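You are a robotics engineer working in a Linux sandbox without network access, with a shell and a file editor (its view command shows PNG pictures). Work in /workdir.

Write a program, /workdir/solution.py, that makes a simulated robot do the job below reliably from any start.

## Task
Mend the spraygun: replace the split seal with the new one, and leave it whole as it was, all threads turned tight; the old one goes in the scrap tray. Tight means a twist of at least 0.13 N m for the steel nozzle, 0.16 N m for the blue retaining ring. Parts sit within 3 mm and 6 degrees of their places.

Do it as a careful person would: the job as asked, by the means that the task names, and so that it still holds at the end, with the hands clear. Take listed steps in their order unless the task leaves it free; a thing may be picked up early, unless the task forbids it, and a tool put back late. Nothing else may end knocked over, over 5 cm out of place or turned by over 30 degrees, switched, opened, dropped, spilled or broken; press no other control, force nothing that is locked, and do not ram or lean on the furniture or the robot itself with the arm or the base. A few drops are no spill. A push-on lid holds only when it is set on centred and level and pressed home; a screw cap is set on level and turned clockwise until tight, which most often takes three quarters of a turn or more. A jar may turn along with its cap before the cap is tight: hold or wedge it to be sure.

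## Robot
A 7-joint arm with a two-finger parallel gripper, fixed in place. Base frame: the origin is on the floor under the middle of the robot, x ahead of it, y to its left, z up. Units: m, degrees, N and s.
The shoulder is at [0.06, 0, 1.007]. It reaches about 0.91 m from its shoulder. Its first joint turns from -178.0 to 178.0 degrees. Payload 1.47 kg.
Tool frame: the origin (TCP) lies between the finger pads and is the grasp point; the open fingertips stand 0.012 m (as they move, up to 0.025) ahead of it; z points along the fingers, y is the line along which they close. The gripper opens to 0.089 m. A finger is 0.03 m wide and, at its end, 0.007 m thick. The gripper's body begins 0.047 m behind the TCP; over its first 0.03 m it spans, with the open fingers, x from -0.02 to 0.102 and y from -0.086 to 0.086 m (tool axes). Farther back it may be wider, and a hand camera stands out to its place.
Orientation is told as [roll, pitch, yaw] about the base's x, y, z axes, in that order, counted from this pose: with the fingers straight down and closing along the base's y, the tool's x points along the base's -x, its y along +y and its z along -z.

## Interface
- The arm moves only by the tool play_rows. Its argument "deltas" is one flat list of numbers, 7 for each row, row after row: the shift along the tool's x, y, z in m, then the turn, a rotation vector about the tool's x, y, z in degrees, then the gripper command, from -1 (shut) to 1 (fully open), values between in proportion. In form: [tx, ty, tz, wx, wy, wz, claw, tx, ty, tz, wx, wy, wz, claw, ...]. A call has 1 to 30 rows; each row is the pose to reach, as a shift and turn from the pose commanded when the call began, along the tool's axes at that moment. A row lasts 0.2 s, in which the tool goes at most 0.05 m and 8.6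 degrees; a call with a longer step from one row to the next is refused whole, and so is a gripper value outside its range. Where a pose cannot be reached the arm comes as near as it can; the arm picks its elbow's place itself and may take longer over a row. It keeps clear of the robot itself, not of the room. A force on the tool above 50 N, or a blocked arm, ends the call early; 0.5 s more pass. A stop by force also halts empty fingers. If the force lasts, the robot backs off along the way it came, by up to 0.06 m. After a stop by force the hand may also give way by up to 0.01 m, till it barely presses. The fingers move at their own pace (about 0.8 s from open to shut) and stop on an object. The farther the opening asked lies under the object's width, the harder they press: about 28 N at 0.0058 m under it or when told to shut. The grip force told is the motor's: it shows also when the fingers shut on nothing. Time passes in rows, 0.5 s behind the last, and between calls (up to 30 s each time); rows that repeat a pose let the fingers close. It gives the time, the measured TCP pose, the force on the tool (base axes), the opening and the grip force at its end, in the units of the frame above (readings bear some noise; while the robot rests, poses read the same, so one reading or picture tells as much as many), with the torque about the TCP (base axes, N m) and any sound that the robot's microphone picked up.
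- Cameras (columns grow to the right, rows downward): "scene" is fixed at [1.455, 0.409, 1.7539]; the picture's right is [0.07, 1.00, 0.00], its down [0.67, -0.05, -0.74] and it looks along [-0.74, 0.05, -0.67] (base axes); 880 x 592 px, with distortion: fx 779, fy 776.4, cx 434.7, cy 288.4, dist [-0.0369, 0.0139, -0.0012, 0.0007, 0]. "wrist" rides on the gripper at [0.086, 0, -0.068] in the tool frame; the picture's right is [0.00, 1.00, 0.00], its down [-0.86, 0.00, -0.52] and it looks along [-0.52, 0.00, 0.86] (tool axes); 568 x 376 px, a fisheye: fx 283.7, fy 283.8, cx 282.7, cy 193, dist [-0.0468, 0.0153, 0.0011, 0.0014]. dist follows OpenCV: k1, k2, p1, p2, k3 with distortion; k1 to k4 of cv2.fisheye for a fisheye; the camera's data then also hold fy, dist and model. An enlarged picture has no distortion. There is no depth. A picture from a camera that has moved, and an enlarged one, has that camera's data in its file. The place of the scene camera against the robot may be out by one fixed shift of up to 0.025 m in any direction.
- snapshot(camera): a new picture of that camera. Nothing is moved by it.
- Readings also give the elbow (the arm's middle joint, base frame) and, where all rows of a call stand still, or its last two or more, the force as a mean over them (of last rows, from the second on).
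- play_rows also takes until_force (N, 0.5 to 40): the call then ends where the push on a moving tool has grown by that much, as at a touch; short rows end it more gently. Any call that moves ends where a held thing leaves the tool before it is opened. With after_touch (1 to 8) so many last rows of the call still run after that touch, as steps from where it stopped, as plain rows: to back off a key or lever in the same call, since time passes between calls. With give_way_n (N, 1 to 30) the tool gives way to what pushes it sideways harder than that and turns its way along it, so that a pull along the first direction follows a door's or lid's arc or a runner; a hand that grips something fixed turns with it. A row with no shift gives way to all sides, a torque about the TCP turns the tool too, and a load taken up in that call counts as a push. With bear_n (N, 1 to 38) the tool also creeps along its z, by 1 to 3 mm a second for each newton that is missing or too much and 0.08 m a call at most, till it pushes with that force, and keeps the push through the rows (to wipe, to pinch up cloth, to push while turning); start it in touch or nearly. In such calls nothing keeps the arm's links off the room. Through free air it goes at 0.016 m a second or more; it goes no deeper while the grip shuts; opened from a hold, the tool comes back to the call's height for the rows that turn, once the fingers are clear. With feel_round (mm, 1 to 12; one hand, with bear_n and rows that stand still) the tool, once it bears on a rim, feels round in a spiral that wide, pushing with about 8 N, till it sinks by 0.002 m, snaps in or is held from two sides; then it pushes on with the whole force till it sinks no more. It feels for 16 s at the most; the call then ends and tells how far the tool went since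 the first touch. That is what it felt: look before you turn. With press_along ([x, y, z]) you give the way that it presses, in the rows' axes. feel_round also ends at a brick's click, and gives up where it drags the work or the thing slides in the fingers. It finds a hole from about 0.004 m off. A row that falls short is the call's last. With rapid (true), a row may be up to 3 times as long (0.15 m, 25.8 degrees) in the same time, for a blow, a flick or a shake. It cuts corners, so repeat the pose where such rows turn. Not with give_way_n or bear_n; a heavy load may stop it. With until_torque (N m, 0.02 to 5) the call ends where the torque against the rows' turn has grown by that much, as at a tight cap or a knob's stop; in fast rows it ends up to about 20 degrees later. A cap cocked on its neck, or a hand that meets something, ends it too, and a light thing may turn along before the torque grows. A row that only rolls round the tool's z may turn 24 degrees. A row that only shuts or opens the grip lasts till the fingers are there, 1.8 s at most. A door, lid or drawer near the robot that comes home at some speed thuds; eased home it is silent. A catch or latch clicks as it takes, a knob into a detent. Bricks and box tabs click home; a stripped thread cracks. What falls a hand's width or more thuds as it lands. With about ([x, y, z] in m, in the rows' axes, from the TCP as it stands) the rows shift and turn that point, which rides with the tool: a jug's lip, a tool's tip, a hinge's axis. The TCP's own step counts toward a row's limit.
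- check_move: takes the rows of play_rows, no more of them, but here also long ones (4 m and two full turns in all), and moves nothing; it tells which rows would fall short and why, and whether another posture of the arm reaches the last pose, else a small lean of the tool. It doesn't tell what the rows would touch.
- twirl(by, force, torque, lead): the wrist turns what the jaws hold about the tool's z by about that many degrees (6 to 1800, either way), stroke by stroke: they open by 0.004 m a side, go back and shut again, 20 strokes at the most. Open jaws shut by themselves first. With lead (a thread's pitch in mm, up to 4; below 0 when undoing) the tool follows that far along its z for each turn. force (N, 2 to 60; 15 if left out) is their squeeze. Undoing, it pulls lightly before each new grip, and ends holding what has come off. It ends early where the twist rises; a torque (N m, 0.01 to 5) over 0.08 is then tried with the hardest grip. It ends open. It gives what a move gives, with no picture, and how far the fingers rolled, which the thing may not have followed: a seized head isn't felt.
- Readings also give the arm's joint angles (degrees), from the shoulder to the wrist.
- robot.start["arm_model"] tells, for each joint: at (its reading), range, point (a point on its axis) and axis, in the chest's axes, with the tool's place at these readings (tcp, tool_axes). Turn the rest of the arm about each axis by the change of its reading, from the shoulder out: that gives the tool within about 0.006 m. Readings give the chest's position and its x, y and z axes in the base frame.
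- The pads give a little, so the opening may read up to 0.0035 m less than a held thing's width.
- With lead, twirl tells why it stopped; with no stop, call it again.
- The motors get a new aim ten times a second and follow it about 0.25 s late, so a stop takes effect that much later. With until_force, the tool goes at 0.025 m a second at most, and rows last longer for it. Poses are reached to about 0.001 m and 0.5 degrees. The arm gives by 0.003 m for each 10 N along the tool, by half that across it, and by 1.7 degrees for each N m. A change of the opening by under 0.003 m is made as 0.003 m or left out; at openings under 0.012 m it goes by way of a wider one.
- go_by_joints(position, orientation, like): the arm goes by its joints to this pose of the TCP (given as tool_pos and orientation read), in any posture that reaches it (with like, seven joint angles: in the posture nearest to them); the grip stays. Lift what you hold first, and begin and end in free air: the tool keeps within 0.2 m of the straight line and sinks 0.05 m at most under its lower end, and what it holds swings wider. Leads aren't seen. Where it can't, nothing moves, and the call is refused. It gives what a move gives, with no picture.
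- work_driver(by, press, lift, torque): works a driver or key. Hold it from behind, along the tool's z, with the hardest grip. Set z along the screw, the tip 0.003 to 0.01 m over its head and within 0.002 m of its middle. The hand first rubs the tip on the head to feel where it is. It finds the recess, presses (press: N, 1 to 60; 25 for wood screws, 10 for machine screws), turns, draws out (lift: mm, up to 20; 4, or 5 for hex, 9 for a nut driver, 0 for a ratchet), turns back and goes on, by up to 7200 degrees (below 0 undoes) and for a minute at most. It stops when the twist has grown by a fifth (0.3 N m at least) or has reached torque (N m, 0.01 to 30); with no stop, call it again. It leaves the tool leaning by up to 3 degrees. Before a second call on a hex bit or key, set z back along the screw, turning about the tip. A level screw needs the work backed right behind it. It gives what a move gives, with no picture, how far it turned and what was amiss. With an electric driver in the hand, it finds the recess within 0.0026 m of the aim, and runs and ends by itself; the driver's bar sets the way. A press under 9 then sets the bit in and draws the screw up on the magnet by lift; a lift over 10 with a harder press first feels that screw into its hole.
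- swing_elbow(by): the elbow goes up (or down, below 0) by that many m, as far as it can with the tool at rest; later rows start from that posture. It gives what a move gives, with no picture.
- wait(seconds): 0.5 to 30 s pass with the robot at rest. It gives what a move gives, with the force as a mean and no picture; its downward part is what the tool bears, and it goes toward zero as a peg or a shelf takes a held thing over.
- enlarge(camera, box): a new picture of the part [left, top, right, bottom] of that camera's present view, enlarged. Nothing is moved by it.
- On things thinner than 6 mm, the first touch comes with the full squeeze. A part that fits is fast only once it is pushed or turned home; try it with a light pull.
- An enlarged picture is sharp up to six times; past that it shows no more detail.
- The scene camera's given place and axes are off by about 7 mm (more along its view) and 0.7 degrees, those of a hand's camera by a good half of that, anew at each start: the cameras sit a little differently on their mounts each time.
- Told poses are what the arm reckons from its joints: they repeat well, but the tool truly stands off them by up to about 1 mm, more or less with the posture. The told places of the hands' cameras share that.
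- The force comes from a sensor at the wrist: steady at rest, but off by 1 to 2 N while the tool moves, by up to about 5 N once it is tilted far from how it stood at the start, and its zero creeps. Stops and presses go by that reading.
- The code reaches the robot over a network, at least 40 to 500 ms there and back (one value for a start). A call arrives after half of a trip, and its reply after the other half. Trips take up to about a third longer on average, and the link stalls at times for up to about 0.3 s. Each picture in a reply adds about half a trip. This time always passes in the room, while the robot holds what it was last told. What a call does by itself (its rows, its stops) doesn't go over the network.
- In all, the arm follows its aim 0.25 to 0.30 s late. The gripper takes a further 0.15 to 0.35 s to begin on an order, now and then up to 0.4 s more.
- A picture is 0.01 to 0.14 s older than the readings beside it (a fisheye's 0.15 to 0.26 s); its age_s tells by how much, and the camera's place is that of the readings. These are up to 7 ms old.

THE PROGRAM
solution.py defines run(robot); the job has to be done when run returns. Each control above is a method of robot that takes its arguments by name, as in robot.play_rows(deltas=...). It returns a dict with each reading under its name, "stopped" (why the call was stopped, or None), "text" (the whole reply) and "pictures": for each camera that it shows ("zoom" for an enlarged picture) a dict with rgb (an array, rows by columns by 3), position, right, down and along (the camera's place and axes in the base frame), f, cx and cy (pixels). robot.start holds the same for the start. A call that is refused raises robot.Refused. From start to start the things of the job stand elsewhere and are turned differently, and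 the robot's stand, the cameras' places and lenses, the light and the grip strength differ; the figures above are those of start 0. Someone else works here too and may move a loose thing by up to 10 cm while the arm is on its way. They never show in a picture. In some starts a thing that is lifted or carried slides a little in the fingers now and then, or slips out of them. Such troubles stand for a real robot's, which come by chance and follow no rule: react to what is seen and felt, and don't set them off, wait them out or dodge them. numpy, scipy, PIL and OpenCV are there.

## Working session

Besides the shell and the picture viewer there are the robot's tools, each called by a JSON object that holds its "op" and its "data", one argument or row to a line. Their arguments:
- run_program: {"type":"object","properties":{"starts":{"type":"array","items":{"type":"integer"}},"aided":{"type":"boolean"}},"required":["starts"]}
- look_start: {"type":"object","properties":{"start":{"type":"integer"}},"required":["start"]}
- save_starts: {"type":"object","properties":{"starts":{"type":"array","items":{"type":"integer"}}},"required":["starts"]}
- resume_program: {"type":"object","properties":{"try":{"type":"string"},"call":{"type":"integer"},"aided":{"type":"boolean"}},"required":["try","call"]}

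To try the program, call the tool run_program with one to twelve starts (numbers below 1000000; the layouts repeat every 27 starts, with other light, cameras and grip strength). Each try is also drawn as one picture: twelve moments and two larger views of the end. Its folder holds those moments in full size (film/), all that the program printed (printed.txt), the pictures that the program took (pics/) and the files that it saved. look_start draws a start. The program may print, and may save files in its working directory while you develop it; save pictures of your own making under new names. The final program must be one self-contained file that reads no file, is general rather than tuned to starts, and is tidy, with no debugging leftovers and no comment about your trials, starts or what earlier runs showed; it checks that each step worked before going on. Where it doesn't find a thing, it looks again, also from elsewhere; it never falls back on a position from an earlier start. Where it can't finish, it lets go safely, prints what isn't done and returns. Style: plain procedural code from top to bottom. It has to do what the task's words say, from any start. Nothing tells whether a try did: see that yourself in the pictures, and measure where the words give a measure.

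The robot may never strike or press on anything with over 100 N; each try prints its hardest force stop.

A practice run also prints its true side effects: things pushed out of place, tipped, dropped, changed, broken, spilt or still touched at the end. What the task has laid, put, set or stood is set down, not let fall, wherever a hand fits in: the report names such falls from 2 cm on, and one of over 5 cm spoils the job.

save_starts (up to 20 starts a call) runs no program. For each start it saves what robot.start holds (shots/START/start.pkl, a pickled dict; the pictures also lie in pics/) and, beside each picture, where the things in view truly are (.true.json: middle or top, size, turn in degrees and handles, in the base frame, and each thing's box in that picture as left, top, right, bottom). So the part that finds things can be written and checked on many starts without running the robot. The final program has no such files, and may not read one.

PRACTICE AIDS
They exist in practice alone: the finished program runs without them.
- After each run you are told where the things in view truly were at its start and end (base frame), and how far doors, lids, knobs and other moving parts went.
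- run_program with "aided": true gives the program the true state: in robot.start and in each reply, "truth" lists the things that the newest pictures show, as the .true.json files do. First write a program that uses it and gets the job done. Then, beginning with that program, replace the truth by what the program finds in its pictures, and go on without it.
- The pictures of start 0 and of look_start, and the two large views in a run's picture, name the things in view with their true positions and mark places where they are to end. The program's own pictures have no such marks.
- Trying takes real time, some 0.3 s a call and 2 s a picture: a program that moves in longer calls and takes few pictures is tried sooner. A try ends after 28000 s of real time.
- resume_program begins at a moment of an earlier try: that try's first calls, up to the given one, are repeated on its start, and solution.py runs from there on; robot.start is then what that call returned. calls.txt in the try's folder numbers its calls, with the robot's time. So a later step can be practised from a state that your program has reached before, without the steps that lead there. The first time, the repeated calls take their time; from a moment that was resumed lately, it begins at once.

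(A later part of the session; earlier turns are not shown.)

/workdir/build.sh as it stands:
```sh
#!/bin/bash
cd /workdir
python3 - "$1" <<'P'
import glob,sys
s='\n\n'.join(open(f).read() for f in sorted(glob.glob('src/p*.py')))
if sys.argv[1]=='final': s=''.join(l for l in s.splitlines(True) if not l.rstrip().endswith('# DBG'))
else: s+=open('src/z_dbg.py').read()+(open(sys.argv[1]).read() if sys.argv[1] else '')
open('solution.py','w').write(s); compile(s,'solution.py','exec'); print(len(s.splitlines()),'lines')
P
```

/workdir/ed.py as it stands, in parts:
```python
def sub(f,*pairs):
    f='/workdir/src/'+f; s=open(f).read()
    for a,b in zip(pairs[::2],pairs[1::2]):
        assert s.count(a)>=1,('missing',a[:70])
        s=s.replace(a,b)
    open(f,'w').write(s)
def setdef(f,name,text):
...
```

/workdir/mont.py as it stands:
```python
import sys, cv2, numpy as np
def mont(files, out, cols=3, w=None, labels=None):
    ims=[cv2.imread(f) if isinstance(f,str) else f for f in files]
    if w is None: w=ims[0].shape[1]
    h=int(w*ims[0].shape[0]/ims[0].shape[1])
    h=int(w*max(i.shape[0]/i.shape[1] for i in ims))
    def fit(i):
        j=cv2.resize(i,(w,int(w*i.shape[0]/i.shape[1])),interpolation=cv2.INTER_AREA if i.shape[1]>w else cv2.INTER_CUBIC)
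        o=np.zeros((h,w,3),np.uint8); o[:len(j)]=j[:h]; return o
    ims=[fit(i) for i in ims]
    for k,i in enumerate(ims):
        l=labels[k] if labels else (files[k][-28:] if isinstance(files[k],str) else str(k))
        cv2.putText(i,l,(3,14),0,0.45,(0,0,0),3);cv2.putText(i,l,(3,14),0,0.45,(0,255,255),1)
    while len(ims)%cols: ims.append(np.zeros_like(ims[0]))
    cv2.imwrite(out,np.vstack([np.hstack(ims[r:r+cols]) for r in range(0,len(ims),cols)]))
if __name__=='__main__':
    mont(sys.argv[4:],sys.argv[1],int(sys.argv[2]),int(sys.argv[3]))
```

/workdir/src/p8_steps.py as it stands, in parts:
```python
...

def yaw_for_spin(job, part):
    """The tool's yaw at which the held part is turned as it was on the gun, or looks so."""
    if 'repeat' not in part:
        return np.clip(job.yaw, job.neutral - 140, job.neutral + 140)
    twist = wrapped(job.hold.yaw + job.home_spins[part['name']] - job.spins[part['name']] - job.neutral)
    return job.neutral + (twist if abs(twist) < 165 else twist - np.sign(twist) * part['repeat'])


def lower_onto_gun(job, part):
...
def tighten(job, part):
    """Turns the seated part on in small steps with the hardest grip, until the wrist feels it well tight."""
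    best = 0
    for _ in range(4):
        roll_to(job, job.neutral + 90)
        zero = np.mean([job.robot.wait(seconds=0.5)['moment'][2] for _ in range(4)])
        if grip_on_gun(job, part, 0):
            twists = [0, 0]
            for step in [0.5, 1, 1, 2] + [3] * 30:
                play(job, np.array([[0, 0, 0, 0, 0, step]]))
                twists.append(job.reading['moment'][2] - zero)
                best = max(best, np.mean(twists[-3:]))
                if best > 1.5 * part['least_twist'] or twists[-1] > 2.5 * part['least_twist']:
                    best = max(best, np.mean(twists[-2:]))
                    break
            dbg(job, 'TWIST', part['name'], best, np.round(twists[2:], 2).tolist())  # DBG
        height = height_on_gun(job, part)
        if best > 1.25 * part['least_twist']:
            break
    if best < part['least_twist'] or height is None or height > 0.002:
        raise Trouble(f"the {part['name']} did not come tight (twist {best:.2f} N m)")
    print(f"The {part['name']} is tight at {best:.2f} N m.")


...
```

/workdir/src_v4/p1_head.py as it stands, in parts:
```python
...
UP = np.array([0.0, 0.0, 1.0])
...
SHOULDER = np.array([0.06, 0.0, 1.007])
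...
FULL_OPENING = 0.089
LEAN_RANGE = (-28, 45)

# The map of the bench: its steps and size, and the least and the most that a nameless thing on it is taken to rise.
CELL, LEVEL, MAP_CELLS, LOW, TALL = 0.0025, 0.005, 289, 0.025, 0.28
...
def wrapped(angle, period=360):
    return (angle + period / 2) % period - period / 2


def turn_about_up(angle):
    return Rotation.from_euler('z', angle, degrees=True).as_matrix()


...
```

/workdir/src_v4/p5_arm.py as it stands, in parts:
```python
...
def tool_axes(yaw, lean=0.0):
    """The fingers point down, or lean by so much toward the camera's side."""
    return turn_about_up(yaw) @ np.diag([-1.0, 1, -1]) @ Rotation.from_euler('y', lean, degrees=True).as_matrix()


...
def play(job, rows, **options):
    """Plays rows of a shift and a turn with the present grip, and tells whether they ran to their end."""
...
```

View /workdir/v/a.png

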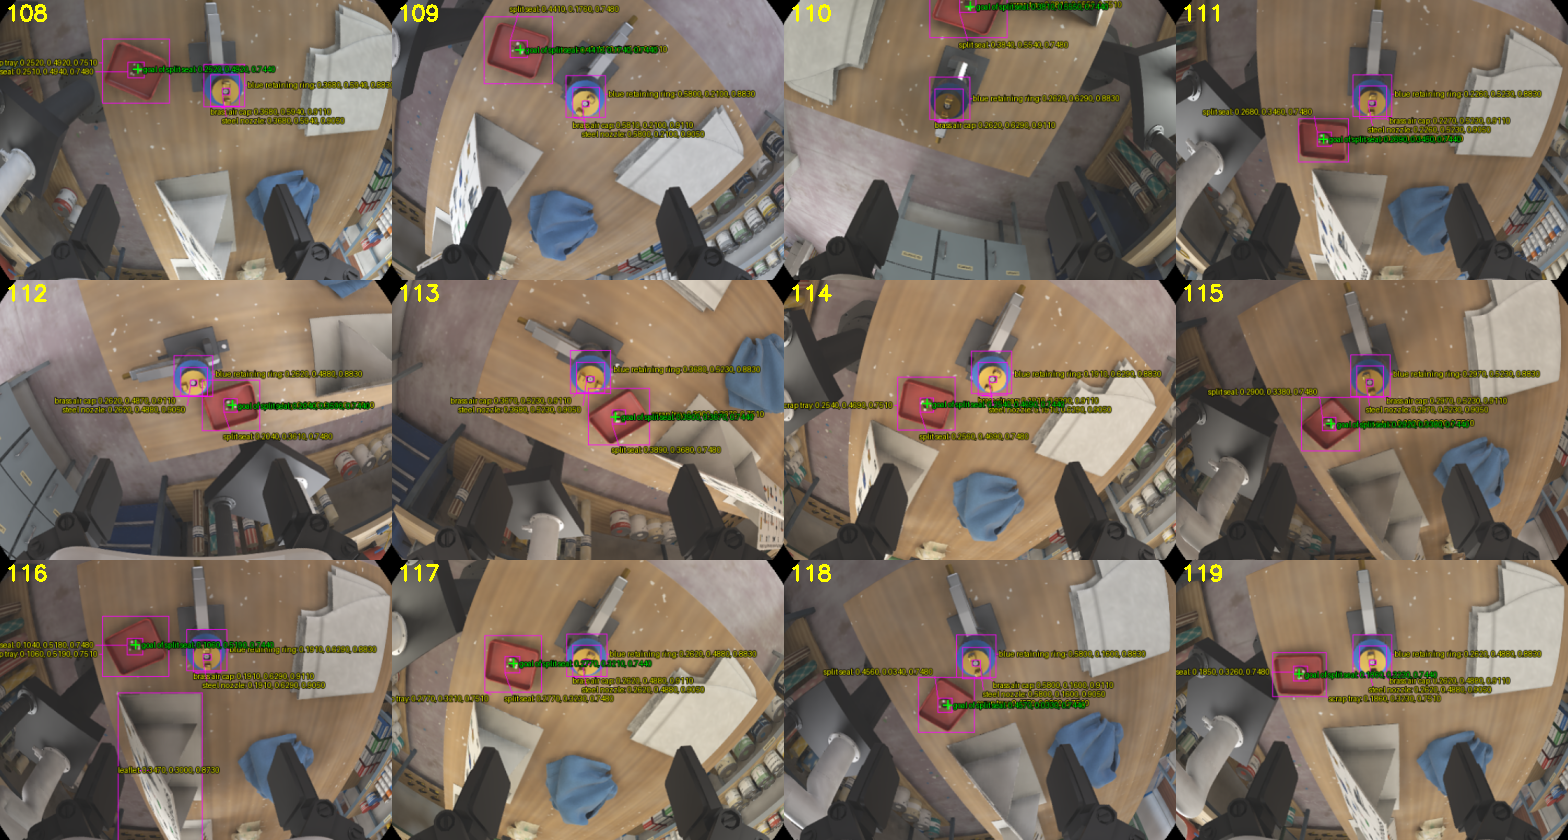

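{"op": "run_program", "data": {
  "starts": [120,121,122,123,124,125,126,127,128,129,130,131]
}}

```text
start 120: the program ran to its end; ended at 1049 s after 394 calls; force stops 0; side effects: none; picture: runs/024_start120/film.png
truly, at the start (base frame, m): new seal middle [0.52, 0.246, 0.744], turned -42.0 degrees; brass air cap middle [0.537, 0.156, 0.911], turned 45.0 degrees; blue retaining ring middle [0.537, 0.156, 0.883], turned 45.0 degrees; scrap tray top [0.663, 0.097, 0.744], turned 41.0 degrees
truly, at the end (base frame, m): brass air cap middle [0.538, 0.156, 0.911], turned -134.0 degrees; steel nozzle middle [0.537, 0.156, 0.905], turned 15.0 degrees; blue retaining ring middle [0.537, 0.156, 0.883], turned -111.0 degrees; split seal middle [0.665, 0.1, 0.748], turned 58.0 degrees; scrap tray top [0.663, 0.097, 0.744], turned 41.0 degrees; scrap tray middle [0.663, 0.097, 0.751], turned 41.0 degrees
The nozzle is tight at 0.22 N m.
The retaining ring is tight at 0.27 N m.
The spraygun has its new seal and is whole and tight again; the old seal is in the scrap tray.

start 121: the program ran to its end; ended at 423 s after 152 calls; force stops 0; side effects: none; picture: runs/024_start121/film.png
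truly, at the start (base frame, m): new seal middle [0.072, 0.54, 0.744], turned -148.0 degrees; brass air cap middle [0.262, 0.559, 0.911], turned -45.0 degrees; steel nozzle middle [0.262, 0.559, 0.905], turned -45.0 degrees; blue retaining ring middle [0.262, 0.559, 0.883], turned -45.0 degrees; scrap tray top [0.328, 0.425, 0.744], turned -70.0 degrees; leaflet middle [0.555, 0.171, 0.873], turned -50.0 degrees
truly, at the end (base frame, m): new seal middle [0.072, 0.54, 0.744], turned -148.0 degrees; black air baffle middle [0.262, 0.559, 0.888], turned -45.0 degrees; brass air cap middle [0.262, 0.559, 0.911], turned -45.0 degrees; steel nozzle middle [0.262, 0.559, 0.905], turned -45.0 degrees; split seal middle [0.262, 0.559, 0.879], turned -45.0 degrees; scrap tray top [0.34, 0.428, 0.744], turned -74.0 degrees; scrap tray middle [0.34, 0.428, 0.751], turned -74.0 degrees
The retaining ring has slipped out of the fingers.
Stopped: the retaining ring was not found. Not done: take off the retaining ring, take off the air cap, take off the nozzle, take off the baffle, take off the old seal, fit the new seal, fit the baffle, fit the nozzle, fit the air cap, fit the retaining ring, check the air cap and the scrap tray.

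start 122: the program ran to its end; ended at 960 s after 371 calls; force stops 0; side effects: none; picture: runs/024_start122/film.png
truly, at the start (base frame, m): new seal middle [0.187, 0.446, 0.744], turned 145.0 degrees; brass air cap middle [0.262, 0.629, 0.911], turned -45.0 degrees; steel nozzle middle [0.262, 0.629, 0.905], turned -45.0 degrees; blue retaining ring middle [0.262, 0.629, 0.883], turned -45.0 degrees; scrap tray top [0.291, 0.48, 0.744], turned -41.0 degrees; leaflet middle [0.5, 0.263, 0.873], turned -50.0 degrees
truly, at the end (base frame, m): brass air cap middle [0.262, 0.63, 0.911], turned -45.0 degrees; steel nozzle middle [0.262, 0.629, 0.905], turned 8.0 degrees; blue retaining ring middle [0.262, 0.629, 0.883], turned 52.0 degrees; split seal middle [0.289, 0.482, 0.748], turned -127.0 degrees; scrap tray top [0.291, 0.48, 0.744], turned -41.0 degrees; scrap tray middle [0.291, 0.48, 0.751], turned -41.0 degrees
The nozzle is tight at 0.23 N m.
The retaining ring is tight at 0.28 N m.
The spraygun has its new seal and is whole and tight again; the old seal is in the scrap tray.

start 123: the program ran to its end; ended at 1460 s after 432 calls; force stops 0; side effects: none; picture: runs/024_start123/film.png
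truly, at the start (base frame, m): new seal middle [0.555, 0.079, 0.744], turned -12.0 degrees; brass air cap middle [0.58, -0.04, 0.911], turned -90.0 degrees; blue retaining ring middle [0.58, -0.04, 0.883], turned -90.0 degrees; scrap tray top [0.622, -0.197, 0.744], turned -76.0 degrees
truly, at the end (base frame, m): brass air cap middle [0.58, -0.04, 0.911], turned -90.0 degrees; steel nozzle middle [0.58, -0.04, 0.905], turned -102.0 degrees; blue retaining ring middle [0.58, -0.04, 0.883], turned -147.0 degrees; split seal middle [0.62, -0.196, 0.748], turned -106.0 degrees; scrap tray top [0.622, -0.197, 0.744], turned -76.0 degrees; scrap tray middle [0.622, -0.197, 0.751], turned -76.0 degrees
The nozzle is tight at 0.24 N m.
The retaining ring is tight at 0.27 N m.
The spraygun has its new seal and is whole and tight again; the old seal is in the scrap tray.

start 124: the program ran to its end; ended at 1057 s after 406 calls; force stops 0; side effects: none; picture: runs/024_start124/film.png
truly, at the start (base frame, m): new seal middle [0.499, 0.36, 0.744], turned -62.0 degrees; brass air cap middle [0.58, 0.241, 0.911], turned -45.0 degrees; blue retaining ring middle [0.58, 0.241, 0.883], turned -45.0 degrees; scrap tray top [0.659, 0.122, 0.744], turned -80.0 degrees
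truly, at the end (base frame, m): brass air cap middle [0.58, 0.241, 0.911], turned -45.0 degrees; steel nozzle middle [0.58, 0.241, 0.905], turned -63.0 degrees; blue retaining ring middle [0.58, 0.241, 0.883], turned 77.0 degrees; split seal middle [0.661, 0.12, 0.748], turned -173.0 degrees; scrap tray top [0.659, 0.122, 0.744], turned -80.0 degrees; scrap tray middle [0.659, 0.122, 0.751], turned -80.0 degrees
The nozzle is tight at 0.21 N m.
The retaining ring is tight at 0.30 N m.
The spraygun has its new seal and is whole and tight again; the old seal is in the scrap tray.

start 125: the program ran to its end; ended at 905 s after 418 calls; force stops 0; side effects: none; picture: runs/024_start125/film.png
truly, at the start (base frame, m): new seal middle [0.213, 0.486, 0.744], turned -31.0 degrees; brass air cap middle [0.226, 0.594, 0.911], turned -45.0 degrees; steel nozzle middle [0.226, 0.594, 0.905], turned -45.0 degrees; blue retaining ring middle [0.226, 0.594, 0.883], turned -45.0 degrees; scrap tray top [0.341, 0.465, 0.744], turned -52.0 degrees; leaflet middle [0.495, 0.198, 0.873], turned -56.0 degrees
truly, at the end (base frame, m): brass air cap middle [0.226, 0.593, 0.911], turned -46.0 degrees; steel nozzle middle [0.226, 0.594, 0.905], turned -54.0 degrees; blue retaining ring middle [0.226, 0.594, 0.883], turned 50.0 degrees; split seal middle [0.34, 0.467, 0.748], turned -86.0 degrees; scrap tray top [0.341, 0.465, 0.744], turned -52.0 degrees; scrap tray middle [0.341, 0.465, 0.751], turned -52.0 degrees
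The nozzle is tight at 0.21 N m.
The retaining ring is tight at 0.27 N m.
The spraygun has its new seal and is whole and tight again; the old seal is in the scrap tray.

start 126: the program ran to its end; ended at 1036 s after 465 calls; force stops 0; side effects: none; picture: runs/024_start126/film.png
truly, at the start (base frame, m): new seal middle [0.106, 0.568, 0.744], turned -14.0 degrees; brass air cap middle [0.226, 0.594, 0.911], turned -45.0 degrees; blue retaining ring middle [0.226, 0.594, 0.883], turned -45.0 degrees; scrap tray top [0.328, 0.505, 0.744], turned -38.0 degrees; leaflet middle [0.517, 0.218, 0.873], turned -43.0 degrees
truly, at the end (base frame, m): brass air cap middle [0.227, 0.594, 0.911], turned -46.0 degrees; steel nozzle middle [0.226, 0.594, 0.905], turned -37.0 degrees; blue retaining ring middle [0.226, 0.594, 0.883], turned 49.0 degrees; split seal middle [0.329, 0.505, 0.748], turned 53.0 degrees; scrap tray top [0.328, 0.505, 0.744], turned -38.0 degrees; scrap tray middle [0.328, 0.505, 0.751], turned -38.0 degrees
The nozzle has slipped out of the fingers.
The nozzle is tight at 0.24 N m.
The retaining ring is tight at 0.57 N m.
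The spraygun has its new seal and is whole and tight again; the old seal is in the scrap tray.

start 127: the program ran to its end; ended at 1109 s after 404 calls; force stops 0; side effects: none; picture: runs/024_start127/film.png
truly, at the start (base frame, m): new seal middle [0.56, 0.195, 0.744], turned -161.0 degrees; brass air cap middle [0.63, 0.31, 0.911], turned -90.0 degrees; blue retaining ring middle [0.63, 0.31, 0.883], turned -90.0 degrees; scrap tray top [0.497, 0.396, 0.744], turned -59.0 degrees
truly, at the end (base frame, m): brass air cap middle [0.631, 0.31, 0.911], turned -91.0 degrees; steel nozzle middle [0.63, 0.31, 0.905], turned -102.0 degrees; blue retaining ring middle [0.63, 0.31, 0.883], turned 94.0 degrees; split seal middle [0.495, 0.398, 0.748], turned -142.0 degrees; scrap tray top [0.497, 0.396, 0.744], turned -59.0 degrees; scrap tray middle [0.497, 0.396, 0.751], turned -59.0 degrees
The nozzle is tight at 0.21 N m.
The retaining ring is tight at 0.32 N m.
The spraygun has its new seal and is whole and tight again; the old seal is in the scrap tray.

start 128: the program ran to its end; ended at 1007 s after 503 calls; force stops 0; side effects: none; picture: runs/024_start128/film.png
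truly, at the start (base frame, m): new seal middle [0.456, 0.517, 0.744], turned 96.0 degrees; brass air cap middle [0.368, 0.594, 0.911], turned -45.0 degrees; blue retaining ring middle [0.368, 0.594, 0.883], turned -45.0 degrees; scrap tray top [0.264, 0.482, 0.744], turned 10.0 degrees
truly, at the end (base frame, m): brass air cap middle [0.368, 0.594, 0.911], turned -45.0 degrees; steel nozzle middle [0.368, 0.594, 0.905], turned -51.0 degrees; blue retaining ring middle [0.368, 0.594, 0.883], turned -146.0 degrees; split seal middle [0.261, 0.48, 0.748], turned -47.0 degrees; scrap tray top [0.264, 0.482, 0.744], turned 10.0 degrees; scrap tray middle [0.264, 0.482, 0.751], turned 10.0 degrees
The nozzle is tight at 0.23 N m.
The retaining ring is tight at 0.29 N m.
The spraygun has its new seal and is whole and tight again; the old seal is in the scrap tray.

start 129: the program ran to its end; ended at 1316 s after 546 calls; force stops 0; side effects: none; picture: runs/024_start129/film.png
truly, at the start (base frame, m): new seal middle [0.152, 0.553, 0.744], turned 114.0 degrees; brass air cap middle [0.297, 0.523, 0.911], turned -45.0 degrees; blue retaining ring middle [0.297, 0.523, 0.883], turned -45.0 degrees; scrap tray top [0.195, 0.417, 0.744], turned -57.0 degrees; scrap tray middle [0.195, 0.417, 0.751], turned -57.0 degrees
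truly, at the end (base frame, m): brass air cap middle [0.297, 0.524, 0.911], turned -45.0 degrees; steel nozzle middle [0.297, 0.523, 0.905], turned -76.0 degrees; blue retaining ring middle [0.297, 0.523, 0.883], turned -170.0 degrees; split seal middle [0.194, 0.419, 0.748], turned -3.0 degrees; scrap tray top [0.195, 0.417, 0.744], turned -57.0 degrees; scrap tray middle [0.195, 0.417, 0.751], turned -57.0 degrees
The retaining ring has slipped out of the fingers.
The air cap has slipped out of the fingers.
The nozzle is tight at 0.24 N m.
The retaining ring is tight at 0.27 N m.
The spraygun has its new seal and is whole and tight again; the old seal is in the scrap tray.

start 130: the program ran to its end; ended at 960 s after 376 calls; force stops 0; side effects: none; picture: runs/024_start130/film.png
truly, at the start (base frame, m): new seal middle [0.191, 0.554, 0.744], turned 91.0 degrees; brass air cap middle [0.297, 0.594, 0.911], turned -45.0 degrees; blue retaining ring middle [0.297, 0.594, 0.883], turned -45.0 degrees; scrap tray top [0.288, 0.45, 0.744], turned -76.0 degrees; scrap tray middle [0.288, 0.45, 0.751], turned -76.0 degrees
truly, at the end (base frame, m): brass air cap middle [0.297, 0.594, 0.911], turned -45.0 degrees; steel nozzle middle [0.297, 0.594, 0.905], turned -36.0 degrees; blue retaining ring middle [0.297, 0.594, 0.883], turned 35.0 degrees; split seal middle [0.288, 0.451, 0.748], turned -131.0 degrees; scrap tray top [0.288, 0.45, 0.744], turned -76.0 degrees; scrap tray middle [0.288, 0.45, 0.751], turned -76.0 degrees
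The nozzle is tight at 0.23 N m.
The retaining ring is tight at 0.29 N m.
The spraygun has its new seal and is whole and tight again; the old seal is in the scrap tray.

start 131: the program ran to its end; ended at 1028 s after 394 calls; force stops 0; side effects: none; picture: runs/024_start131/film.png
truly, at the start (base frame, m): new seal middle [0.207, 0.524, 0.744], turned -4.0 degrees; brass air cap middle [0.332, 0.488, 0.911], turned -45.0 degrees; blue retaining ring middle [0.332, 0.488, 0.883], turned -45.0 degrees; scrap tray top [0.313, 0.303, 0.744], turned -70.0 degrees
truly, at the end (base frame, m): brass air cap middle [0.332, 0.489, 0.911], turned -46.0 degrees; steel nozzle middle [0.332, 0.488, 0.905], turned -136.0 degrees; blue retaining ring middle [0.332, 0.488, 0.883], turned -102.0 degrees; split seal middle [0.312, 0.305, 0.748], turned -22.0 degrees; scrap tray top [0.313, 0.303, 0.744], turned -70.0 degrees; scrap tray middle [0.313, 0.303, 0.751], turned -70.0 degrees
The nozzle is tight at 0.23 N m.
The retaining ring is tight at 0.43 N m.
The spraygun has its new seal and is whole and tight again; the old seal is in the scrap tray.
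```

```bash
cd /workdir; cat runs/024_start121/calls.txt | awk '{print $1,$2,$3,$4}' | sed -n '55,75p' | tr '\n' ';'; ls runs/024_start121/pics | grep png | tr '\n' ' '
```

```text
55 139.3 s play_rows;56 141.8 s play_rows;57 143.5 s play_rows;58 144.6 s play_rows;59 207.1 s twirl;60 208.5 s play_rows;61 209.8 s play_rows;62 209.9 s enlarge;63 211.3 s play_rows;64 212.3 s play_rows;65 214.7 s play_rows;66 216.7 s play_rows;67 217.7 s play_rows;68 258.9 s twirl;69 262.3 s play_rows;70 263.5 s play_rows;71 263.6 s enlarge;72 266.9 s play_rows;73 268.8 s play_rows;74 269.8 s play_rows;75 271.8 s play_rows;000_scene.png 000_wrist.png 004_wrist.png 005_zoom.png 011_wrist.png 012_zoom.png 016_wrist.png 017_zoom.png 020_wrist.png 021_zoom.png 025_wrist.png 026_zoom.png 029_zoom.png 033_zoom.png 036_zoom.png 048_wrist.png 049_zoom.png 052_zoom.png 064_zoom.png 075_zoom.png 085_zoom.png 092_zoom.png 093_zoom.png 096_wrist.png 097_zoom.png 098_zoom.png 099_zoom.png 100_zoom.png 101_zoom.png 102_zoom.png 103_zoom.png 105_zoom.png 112_wrist.png 113_zoom.png 114_zoom.png 115_zoom.png 120_wrist.png 121_zoom.png 122_zoom.png 123_zoom.png 128_wrist.png 134_wrist.png 137_wrist.png 142_wrist.png 148_wrist.png 149_zoom.png 150_zoom.png 151_zoom.png 152_zoom.png 153_zoom.png 154_zoom.png 155_zoom.png 157_zoom.png 163_wrist.png 164_zoom.png 165_zoom.png 166_zoom.png 167_zoom.png 168_zoom.png 169_zoom.png 170_zoom.png 171_zoom.png 
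```

View /workdir/runs/024_start121/film.png

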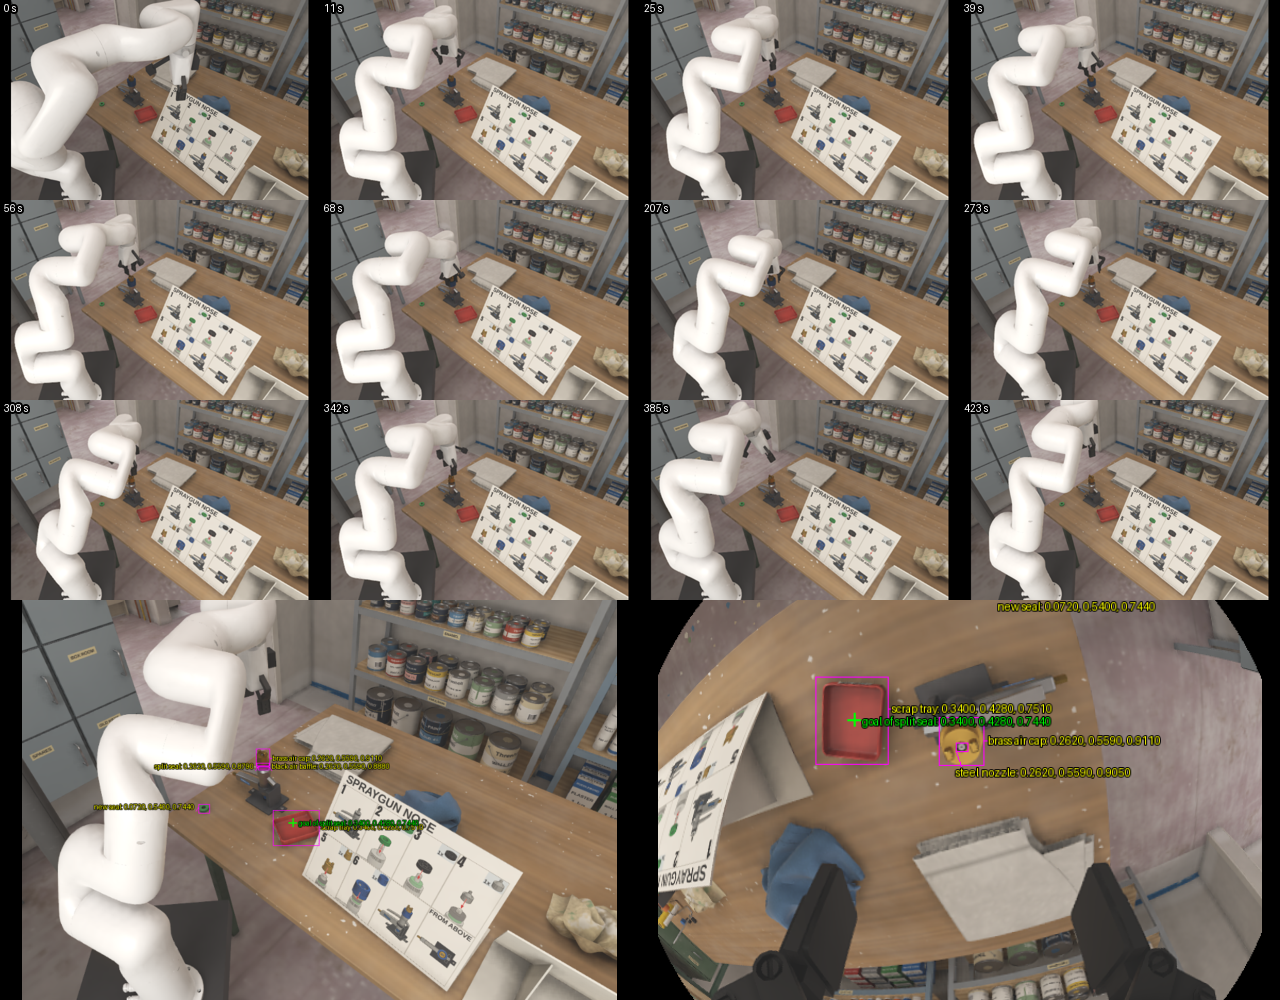

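```bash
cd /workdir; P=runs/024_start121/pics; python3 mont.py v/a.png 3 520 $P/096_wrist.png $P/112_wrist.png $P/120_wrist.png $P/128_wrist.png $P/134_wrist.png $P/137_wrist.png $P/142_wrist.png $P/148_wrist.png $P/163_wrist.png && echo ok; sed -n '72,82p' runs/024_start121/calls.txt | cut -c1-200
```

```text
ok
72 266.9 s play_rows
73 268.8 s play_rows
74 269.8 s play_rows
75 271.8 s play_rows
76 272.9 s play_rows
77 273.0 s enlarge
78 273.3 s enlarge
79 277.6 s play_rows
80 278.5 s play_rows
81 278.6 s snapshot
82 278.9 s enlarge
```

View /workdir/v/a.png

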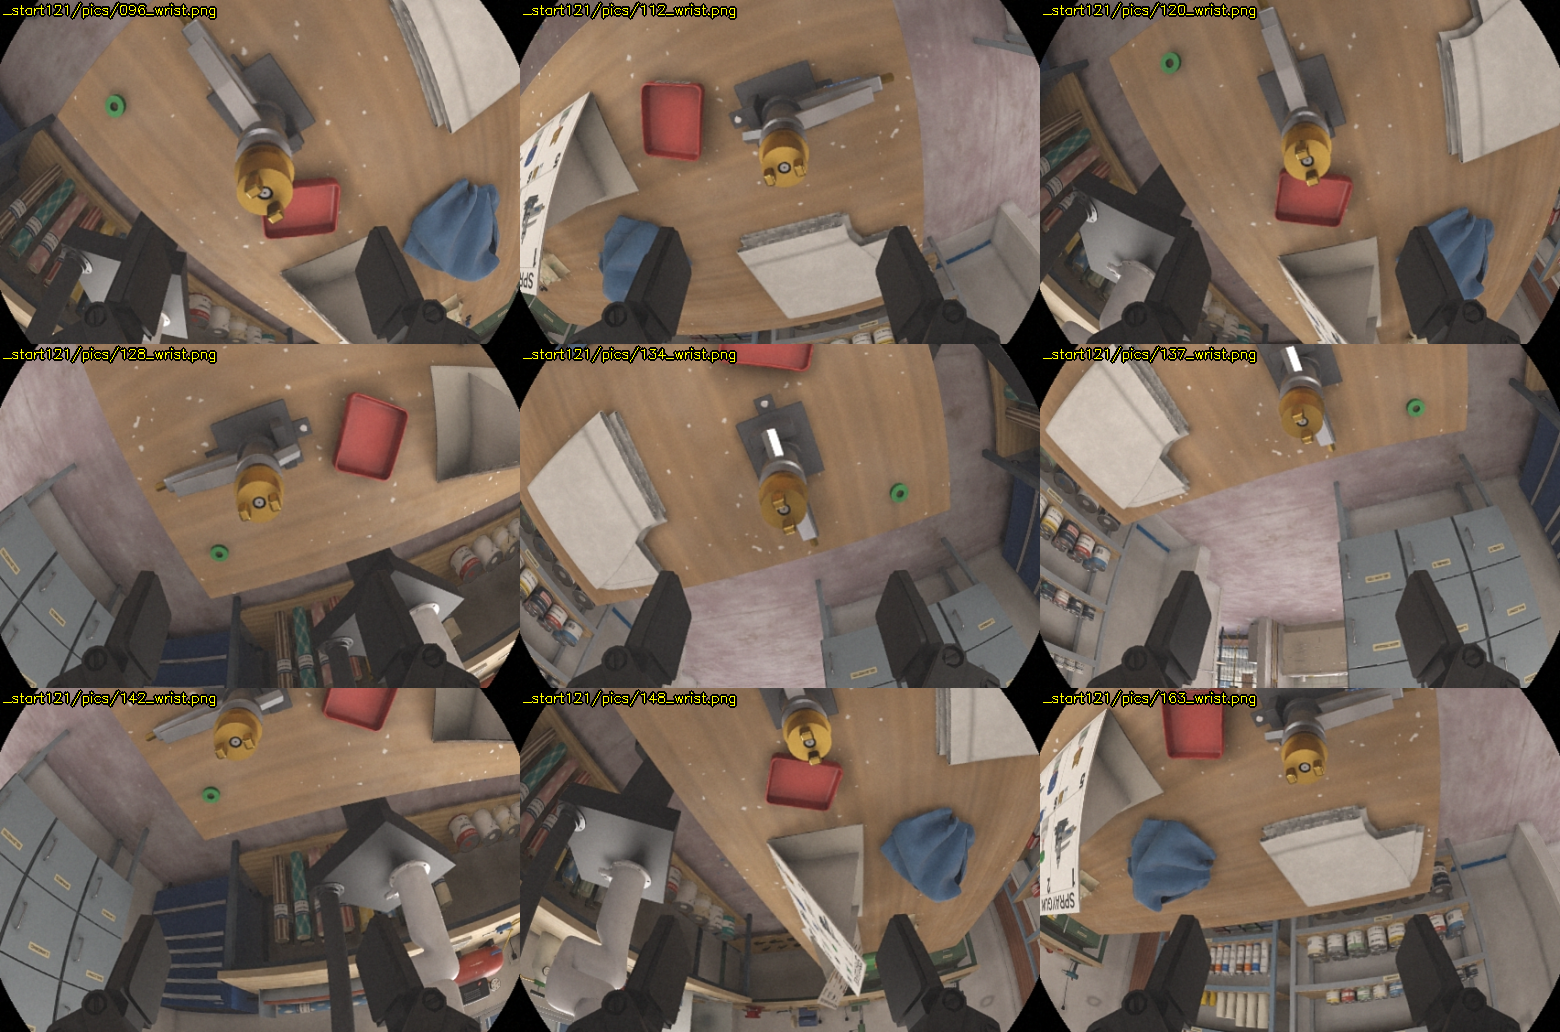

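```bash
cd /workdir; cat > x/where.py <<'EOF'


def run(robot):
    def show(r, tag):
        print(tag, [(t['name'], t.get('centre'), t.get('tilt')) for t in r.get('truth', []) if 'ring' in t['name']])
    show(robot.snapshot(camera='scene'), 'scene')
    for az, r, lean in ((60, 0.55, 20), (40, 0.55, 20), (20, 0.6, 20), (0, 0.55, 20), (-25, 0.5, 20), (80, 0.4, 0)):
        out = turn_about_up(az)[:, 0]
        o = Rotation.from_matrix(tool_axes(az - 180, lean) @ tool_axes(0).T).as_euler('xyz', degrees=True)
        try:
            robot.go_by_joints(position=(SHOULDER + r * out + 0.17 * UP).tolist(), orientation=o.tolist(), like=[az, 0, 0, 90, 0, 90, 0])
        except robot.Refused as e:
            print('refused', az); continue
        show(robot.snapshot(camera='wrist'), az)
EOF
./build.sh x/where.py
```

```text
1755 lines
```

{"op": "resume_program", "data": {
  "try": "024_start121",
  "call": 81,
  "aided": true
}}

```text
start 121: the program ran to its end; ended at 291 s after 13 calls; force stops 0; side effects: none; picture: runs/025_start121/film.png
truly, at the start (base frame, m): new seal middle [0.072, 0.54, 0.744], turned -148.0 degrees; brass air cap middle [0.262, 0.559, 0.911], turned -45.0 degrees; steel nozzle middle [0.262, 0.559, 0.905], turned -45.0 degrees; blue retaining ring middle [0.262, 0.559, 0.883], turned -45.0 degrees; scrap tray top [0.328, 0.425, 0.744], turned -70.0 degrees; leaflet middle [0.555, 0.171, 0.873], turned -50.0 degrees
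truly, at the end (base frame, m): new seal middle [0.072, 0.54, 0.744], turned -148.0 degrees; black air baffle middle [0.262, 0.559, 0.888], turned -45.0 degrees; brass air cap middle [0.262, 0.559, 0.911], turned -45.0 degrees; steel nozzle middle [0.262, 0.559, 0.905], turned -45.0 degrees; blue retaining ring middle [0.174, 0.059, 0.07], turned 57.0 degrees; split seal middle [0.262, 0.559, 0.879], turned -45.0 degrees; scrap tray top [0.34, 0.428, 0.744], turned -74.0 degrees
scene []
60 []
40 []
20 []
0 []
-25 [('blue retaining ring', [0.174, 0.059, 0.07], 90)]
80 [('blue retaining ring', [0.174, 0.059, 0.07], 90)]
```

```bash
cd /workdir; ./build.sh final; R=runs/022_start81; python3 mont.py v/a.png 3 450 $(ls $R/fit_*air_cap.jpg | head -3) $(ls $R/fit_*baffle.jpg | head -3) && echo ok
```

```text
1675 lines
ok
```

View /workdir/v/a.png

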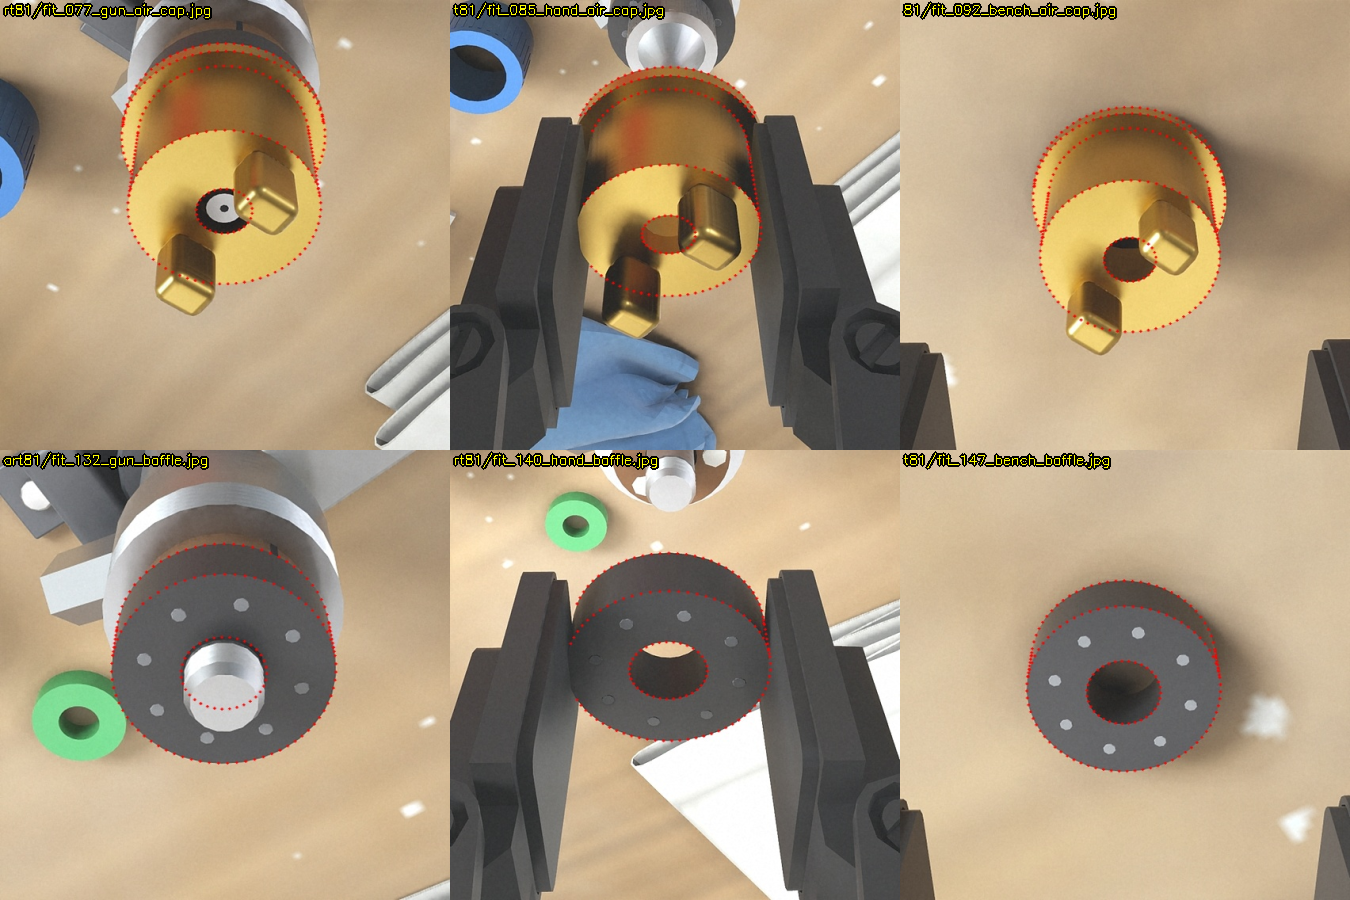

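```bash
cd /workdir; grep -h "TWIST ret" runs/02[12]_*/log.txt | cut -d' ' -f5- | cut -c1-150; echo; grep -h "TWIST noz" runs/02[12]_*/log.txt | cut -d' ' -f4- | cut -c1-130 | head -12
```

```text
0.0433 [0.03, 0.04, 0.04, 0.04, 0.03, 0.04, 0.05, 0.04, 0.04, 0.04, 0.05, 0.04, 0.04, 0.04, 0.04, 0.04, 0.03, 0.04, 0.04, 0.03, 0.03, 0.02, 0.03, 0.04
0.1933 [0.04, 0.04, 0.04, 0.04, 0.04, 0.05, 0.05, 0.04, 0.05, 0.04, 0.05, 0.04, 0.04, 0.04, 0.04, 0.02, 0.03, 0.01, 0.05, 0.04, 0.04, 0.04, 0.04, 0.04
0.27 [0.21, 0.25, 0.26, 0.28]
0.28 [0.16, 0.18, 0.18, 0.2, 0.24, 0.28, 0.28]
0.28 [0.15, 0.18, 0.18, 0.22, 0.22, 0.26, 0.3]
0.255 [0.18, 0.24, 0.24, 0.27]
0.31 [0.16, 0.18, 0.19, 0.21, 0.24, 0.05, 0.0, 0.3, 0.38, 0.24]
0.2825 [0.03, 0.03, 0.04, 0.02, 0.04, 0.01, 0.03, 0.03, 0.04, 0.03, 0.02, 0.04, 0.02, 0.03, 0.02, 0.04, 0.04, 0.07, 0.09, 0.13, 0.17, 0.2, 0.25, 0.27,
0.2467 [0.16, 0.15, 0.17, 0.19, -0.04, -0.02, -0.04, 0.29, 0.29, 0.16]
0.285 [0.12, 0.03, 0.03, 0.17, 0.2, 0.24, 0.27, 0.3]
0.3975 [0.04, 0.04, 0.06, 0.06, 0.11, 0.14, 0.17, 0.04, 0.17, 0.01, 0.3, 0.29, 0.51]
0.265 [0.17, 0.18, 0.2, 0.23, 0.25, 0.28]
0.29 [0.04, 0.04, 0.04, 0.04, 0.05, 0.04, 0.02, 0.04, -0.02, -0.0, 0.02, 0.04, 0.05, 0.04, 0.04, 0.02, 0.04, 0.02, 0.02, 0.02, 0.06, 0.1, 0.12, 0.16, 
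0.0733 [0.04, 0.04, 0.04, 0.04, 0.04, 0.03, 0.0, 0.03, 0.03, 0.04, 0.04, 0.04, 0.05, 0.04, 0.04, 0.02, 0.0, 0.01, 0.03, 0.04, 0.04, 0.04, 0.03, 0.04, 
0.295 [0.1, 0.11, 0.13, 0.15, 0.01, 0.0, -0.02, 0.27, 0.3, 0.29]
0.0367 [0.03, 0.04, 0.04, 0.03, 0.03, 0.04, 0.02, 0.03, 0.03, 0.03, 0.03, 0.05, -0.03, 0.04, 0.03, 0.03, 0.03, 0.03, 0.04, 0.04, 0.03, 0.03, 0.03, 0.0
0.29 [0.03, 0.04, 0.03, 0.03, 0.04, 0.05, 0.07, 0.12, 0.15, 0.18, 0.22, 0.22, 0.28, 0.3]
0.275 [0.12, 0.14, 0.15, 0.17, 0.18, 0.22, 0.26, 0.29]
0.265 [0.16, 0.18, 0.17, 0.2, 0.24, 0.23, 0.3]
0.28 [0.04, 0.05, 0.04, 0.06, 0.02, 0.04, 0.17, 0.17, 0.23, 0.25, 0.31]
0.265 [0.15, 0.16, 0.18, 0.2, 0.23, 0.22, 0.31]
0.3 [0.16, 0.04, -0.02, 0.04, 0.06, 0.29, 0.3, 0.3]
0.0433 [0.03, 0.04, 0.04, 0.04, 0.03, 0.04, 0.04, 0.03, 0.04, 0.04, 0.04, 0.03, 0.04, 0.04, 0.03, 0.04, 0.04, 0.04, 0.04, 0.04, 0.03, 0.04, 0.04, 0.04
0.27 [0.04, 0.03, 0.04, 0.04, 0.02, 0.02, 0.04, 0.03, 0.02, 0.03, 0.02, 0.02, 0.04, 0.02, 0.03, 0.04, 0.07, 0.12, 0.15, 0.19, 0.21, 0.25, 0.29]

0.245 [0.05, 0.07, 0.05, 0.08, 0.09, 0.14, 0.13, 0.16, 0.18, 0.23, 0.26]
0.0333 [0.04, 0.03, 0.03, 0.03, 0.03, 0.02, 0.03, 0.04, 0.03, 0.03, 0.03, 0.02, 0.03, 0.03, 0.02, 0.03, 0.03, 0.04, 0.02, 0.02, 0.
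0.24 [0.03, 0.04, 0.03, 0.03, 0.03, 0.05, 0.06, 0.0, 0.07, 0.09, 0.1, 0.09, 0.06, 0.11, 0.11, 0.14, 0.17, 0.19, 0.16, 0.23, 0.25]
0.215 [0.03, 0.04, 0.02, 0.03, 0.03, 0.03, 0.09, 0.1, 0.11, 0.07, 0.05, 0.1, 0.14, 0.13, 0.19, 0.2, 0.23]
0.225 [0.1, 0.08, 0.08, -0.0, 0.12, 0.16, 0.16, 0.18, 0.2, 0.25]
0.215 [0.07, 0.07, 0.13, 0.12, 0.12, 0.12, 0.11, 0.06, 0.12, 0.16, 0.18, 0.18, 0.25]
0.2025 [0.07, 0.09, 0.06, 0.1, 0.14, 0.13, 0.1, 0.04, 0.12, 0.14, 0.18, 0.18, 0.22]
0.2225 [0.12, 0.12, 0.15, 0.14, 0.17, 0.15, 0.12, 0.1, 0.08, 0.08, 0.16, 0.2, 0.22, 0.23]
0.2225 [0.06, 0.08, 0.04, 0.08, 0.13, 0.16, 0.15, 0.17, 0.2, 0.2, 0.24]
0.265 [0.02, 0.03, 0.03, 0.04, 0.02, 0.04, 0.07, 0.06, 0.09, 0.14, 0.16, 0.16, 0.22, 0.17, 0.14, 0.13, 0.08, -0.03, 0.12, 0.19, 0.
0.1533 [0.02, 0.02, 0.02, 0.02, 0.02, 0.01, 0.02, 0.01, 0.01, 0.02, 0.02, 0.02, 0.02, 0.01, 0.03, 0.02, 0.02, 0.03, 0.05, 0.04, 0.
0.235 [0.07, 0.11, 0.11, 0.15, 0.22, 0.25]
```

```bash
cd /workdir; python3 - <<'EOF'
from ed import *
setdef('p8_steps.py','yaw_for_spin','''
def yaw_for_spin(job, part):
    """The tool's yaw at which the held part is turned as it was on the gun, as nearly as the wrist allows."""
    if 'repeat' not in part:
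        return np.clip(job.yaw, job.neutral - 140, job.neutral + 140)
    twist = wrapped(job.hold.yaw + job.home_spins[part['name']] - job.spins[part['name']] - job.neutral)
    return job.neutral + np.clip(twist, -165, 165)
''')
sub('p8_steps.py',"""            for step in [0.5, 1, 1, 2] + [3] * 30:
                play(job, np.array([[0, 0, 0, 0, 0, step]]))
                twists.append(job.reading['moment'][2] - zero)
                best = max(best, np.mean(twists[-3:]))
                if best > 1.5 * part['least_twist'] or twists[-1] > 2.5 * part['least_twist']:
                    best = max(best, np.mean(twists[-2:]))
                    break
""","""            for step in [0.5, 1, 1, 2] + [3] * 36:
                play(job, np.array([[0, 0, 0, 0, 0, min(step, 2) if best > part['least_twist'] else step]]))
                twists.append(job.reading['moment'][2] - zero)
                best = max(best, np.mean(twists[-3:]), twists[-1] - TWIST_NOISE)
                if best > 1.5 * part['least_twist']:
                    break
""")
sub('p1_head.py',"LEAN_RANGE = (-28, 45)\n","LEAN_RANGE = (-28, 45)\nTWIST_NOISE = 0.04\n")
EOF
./build.sh
```

```text
1741 lines
```

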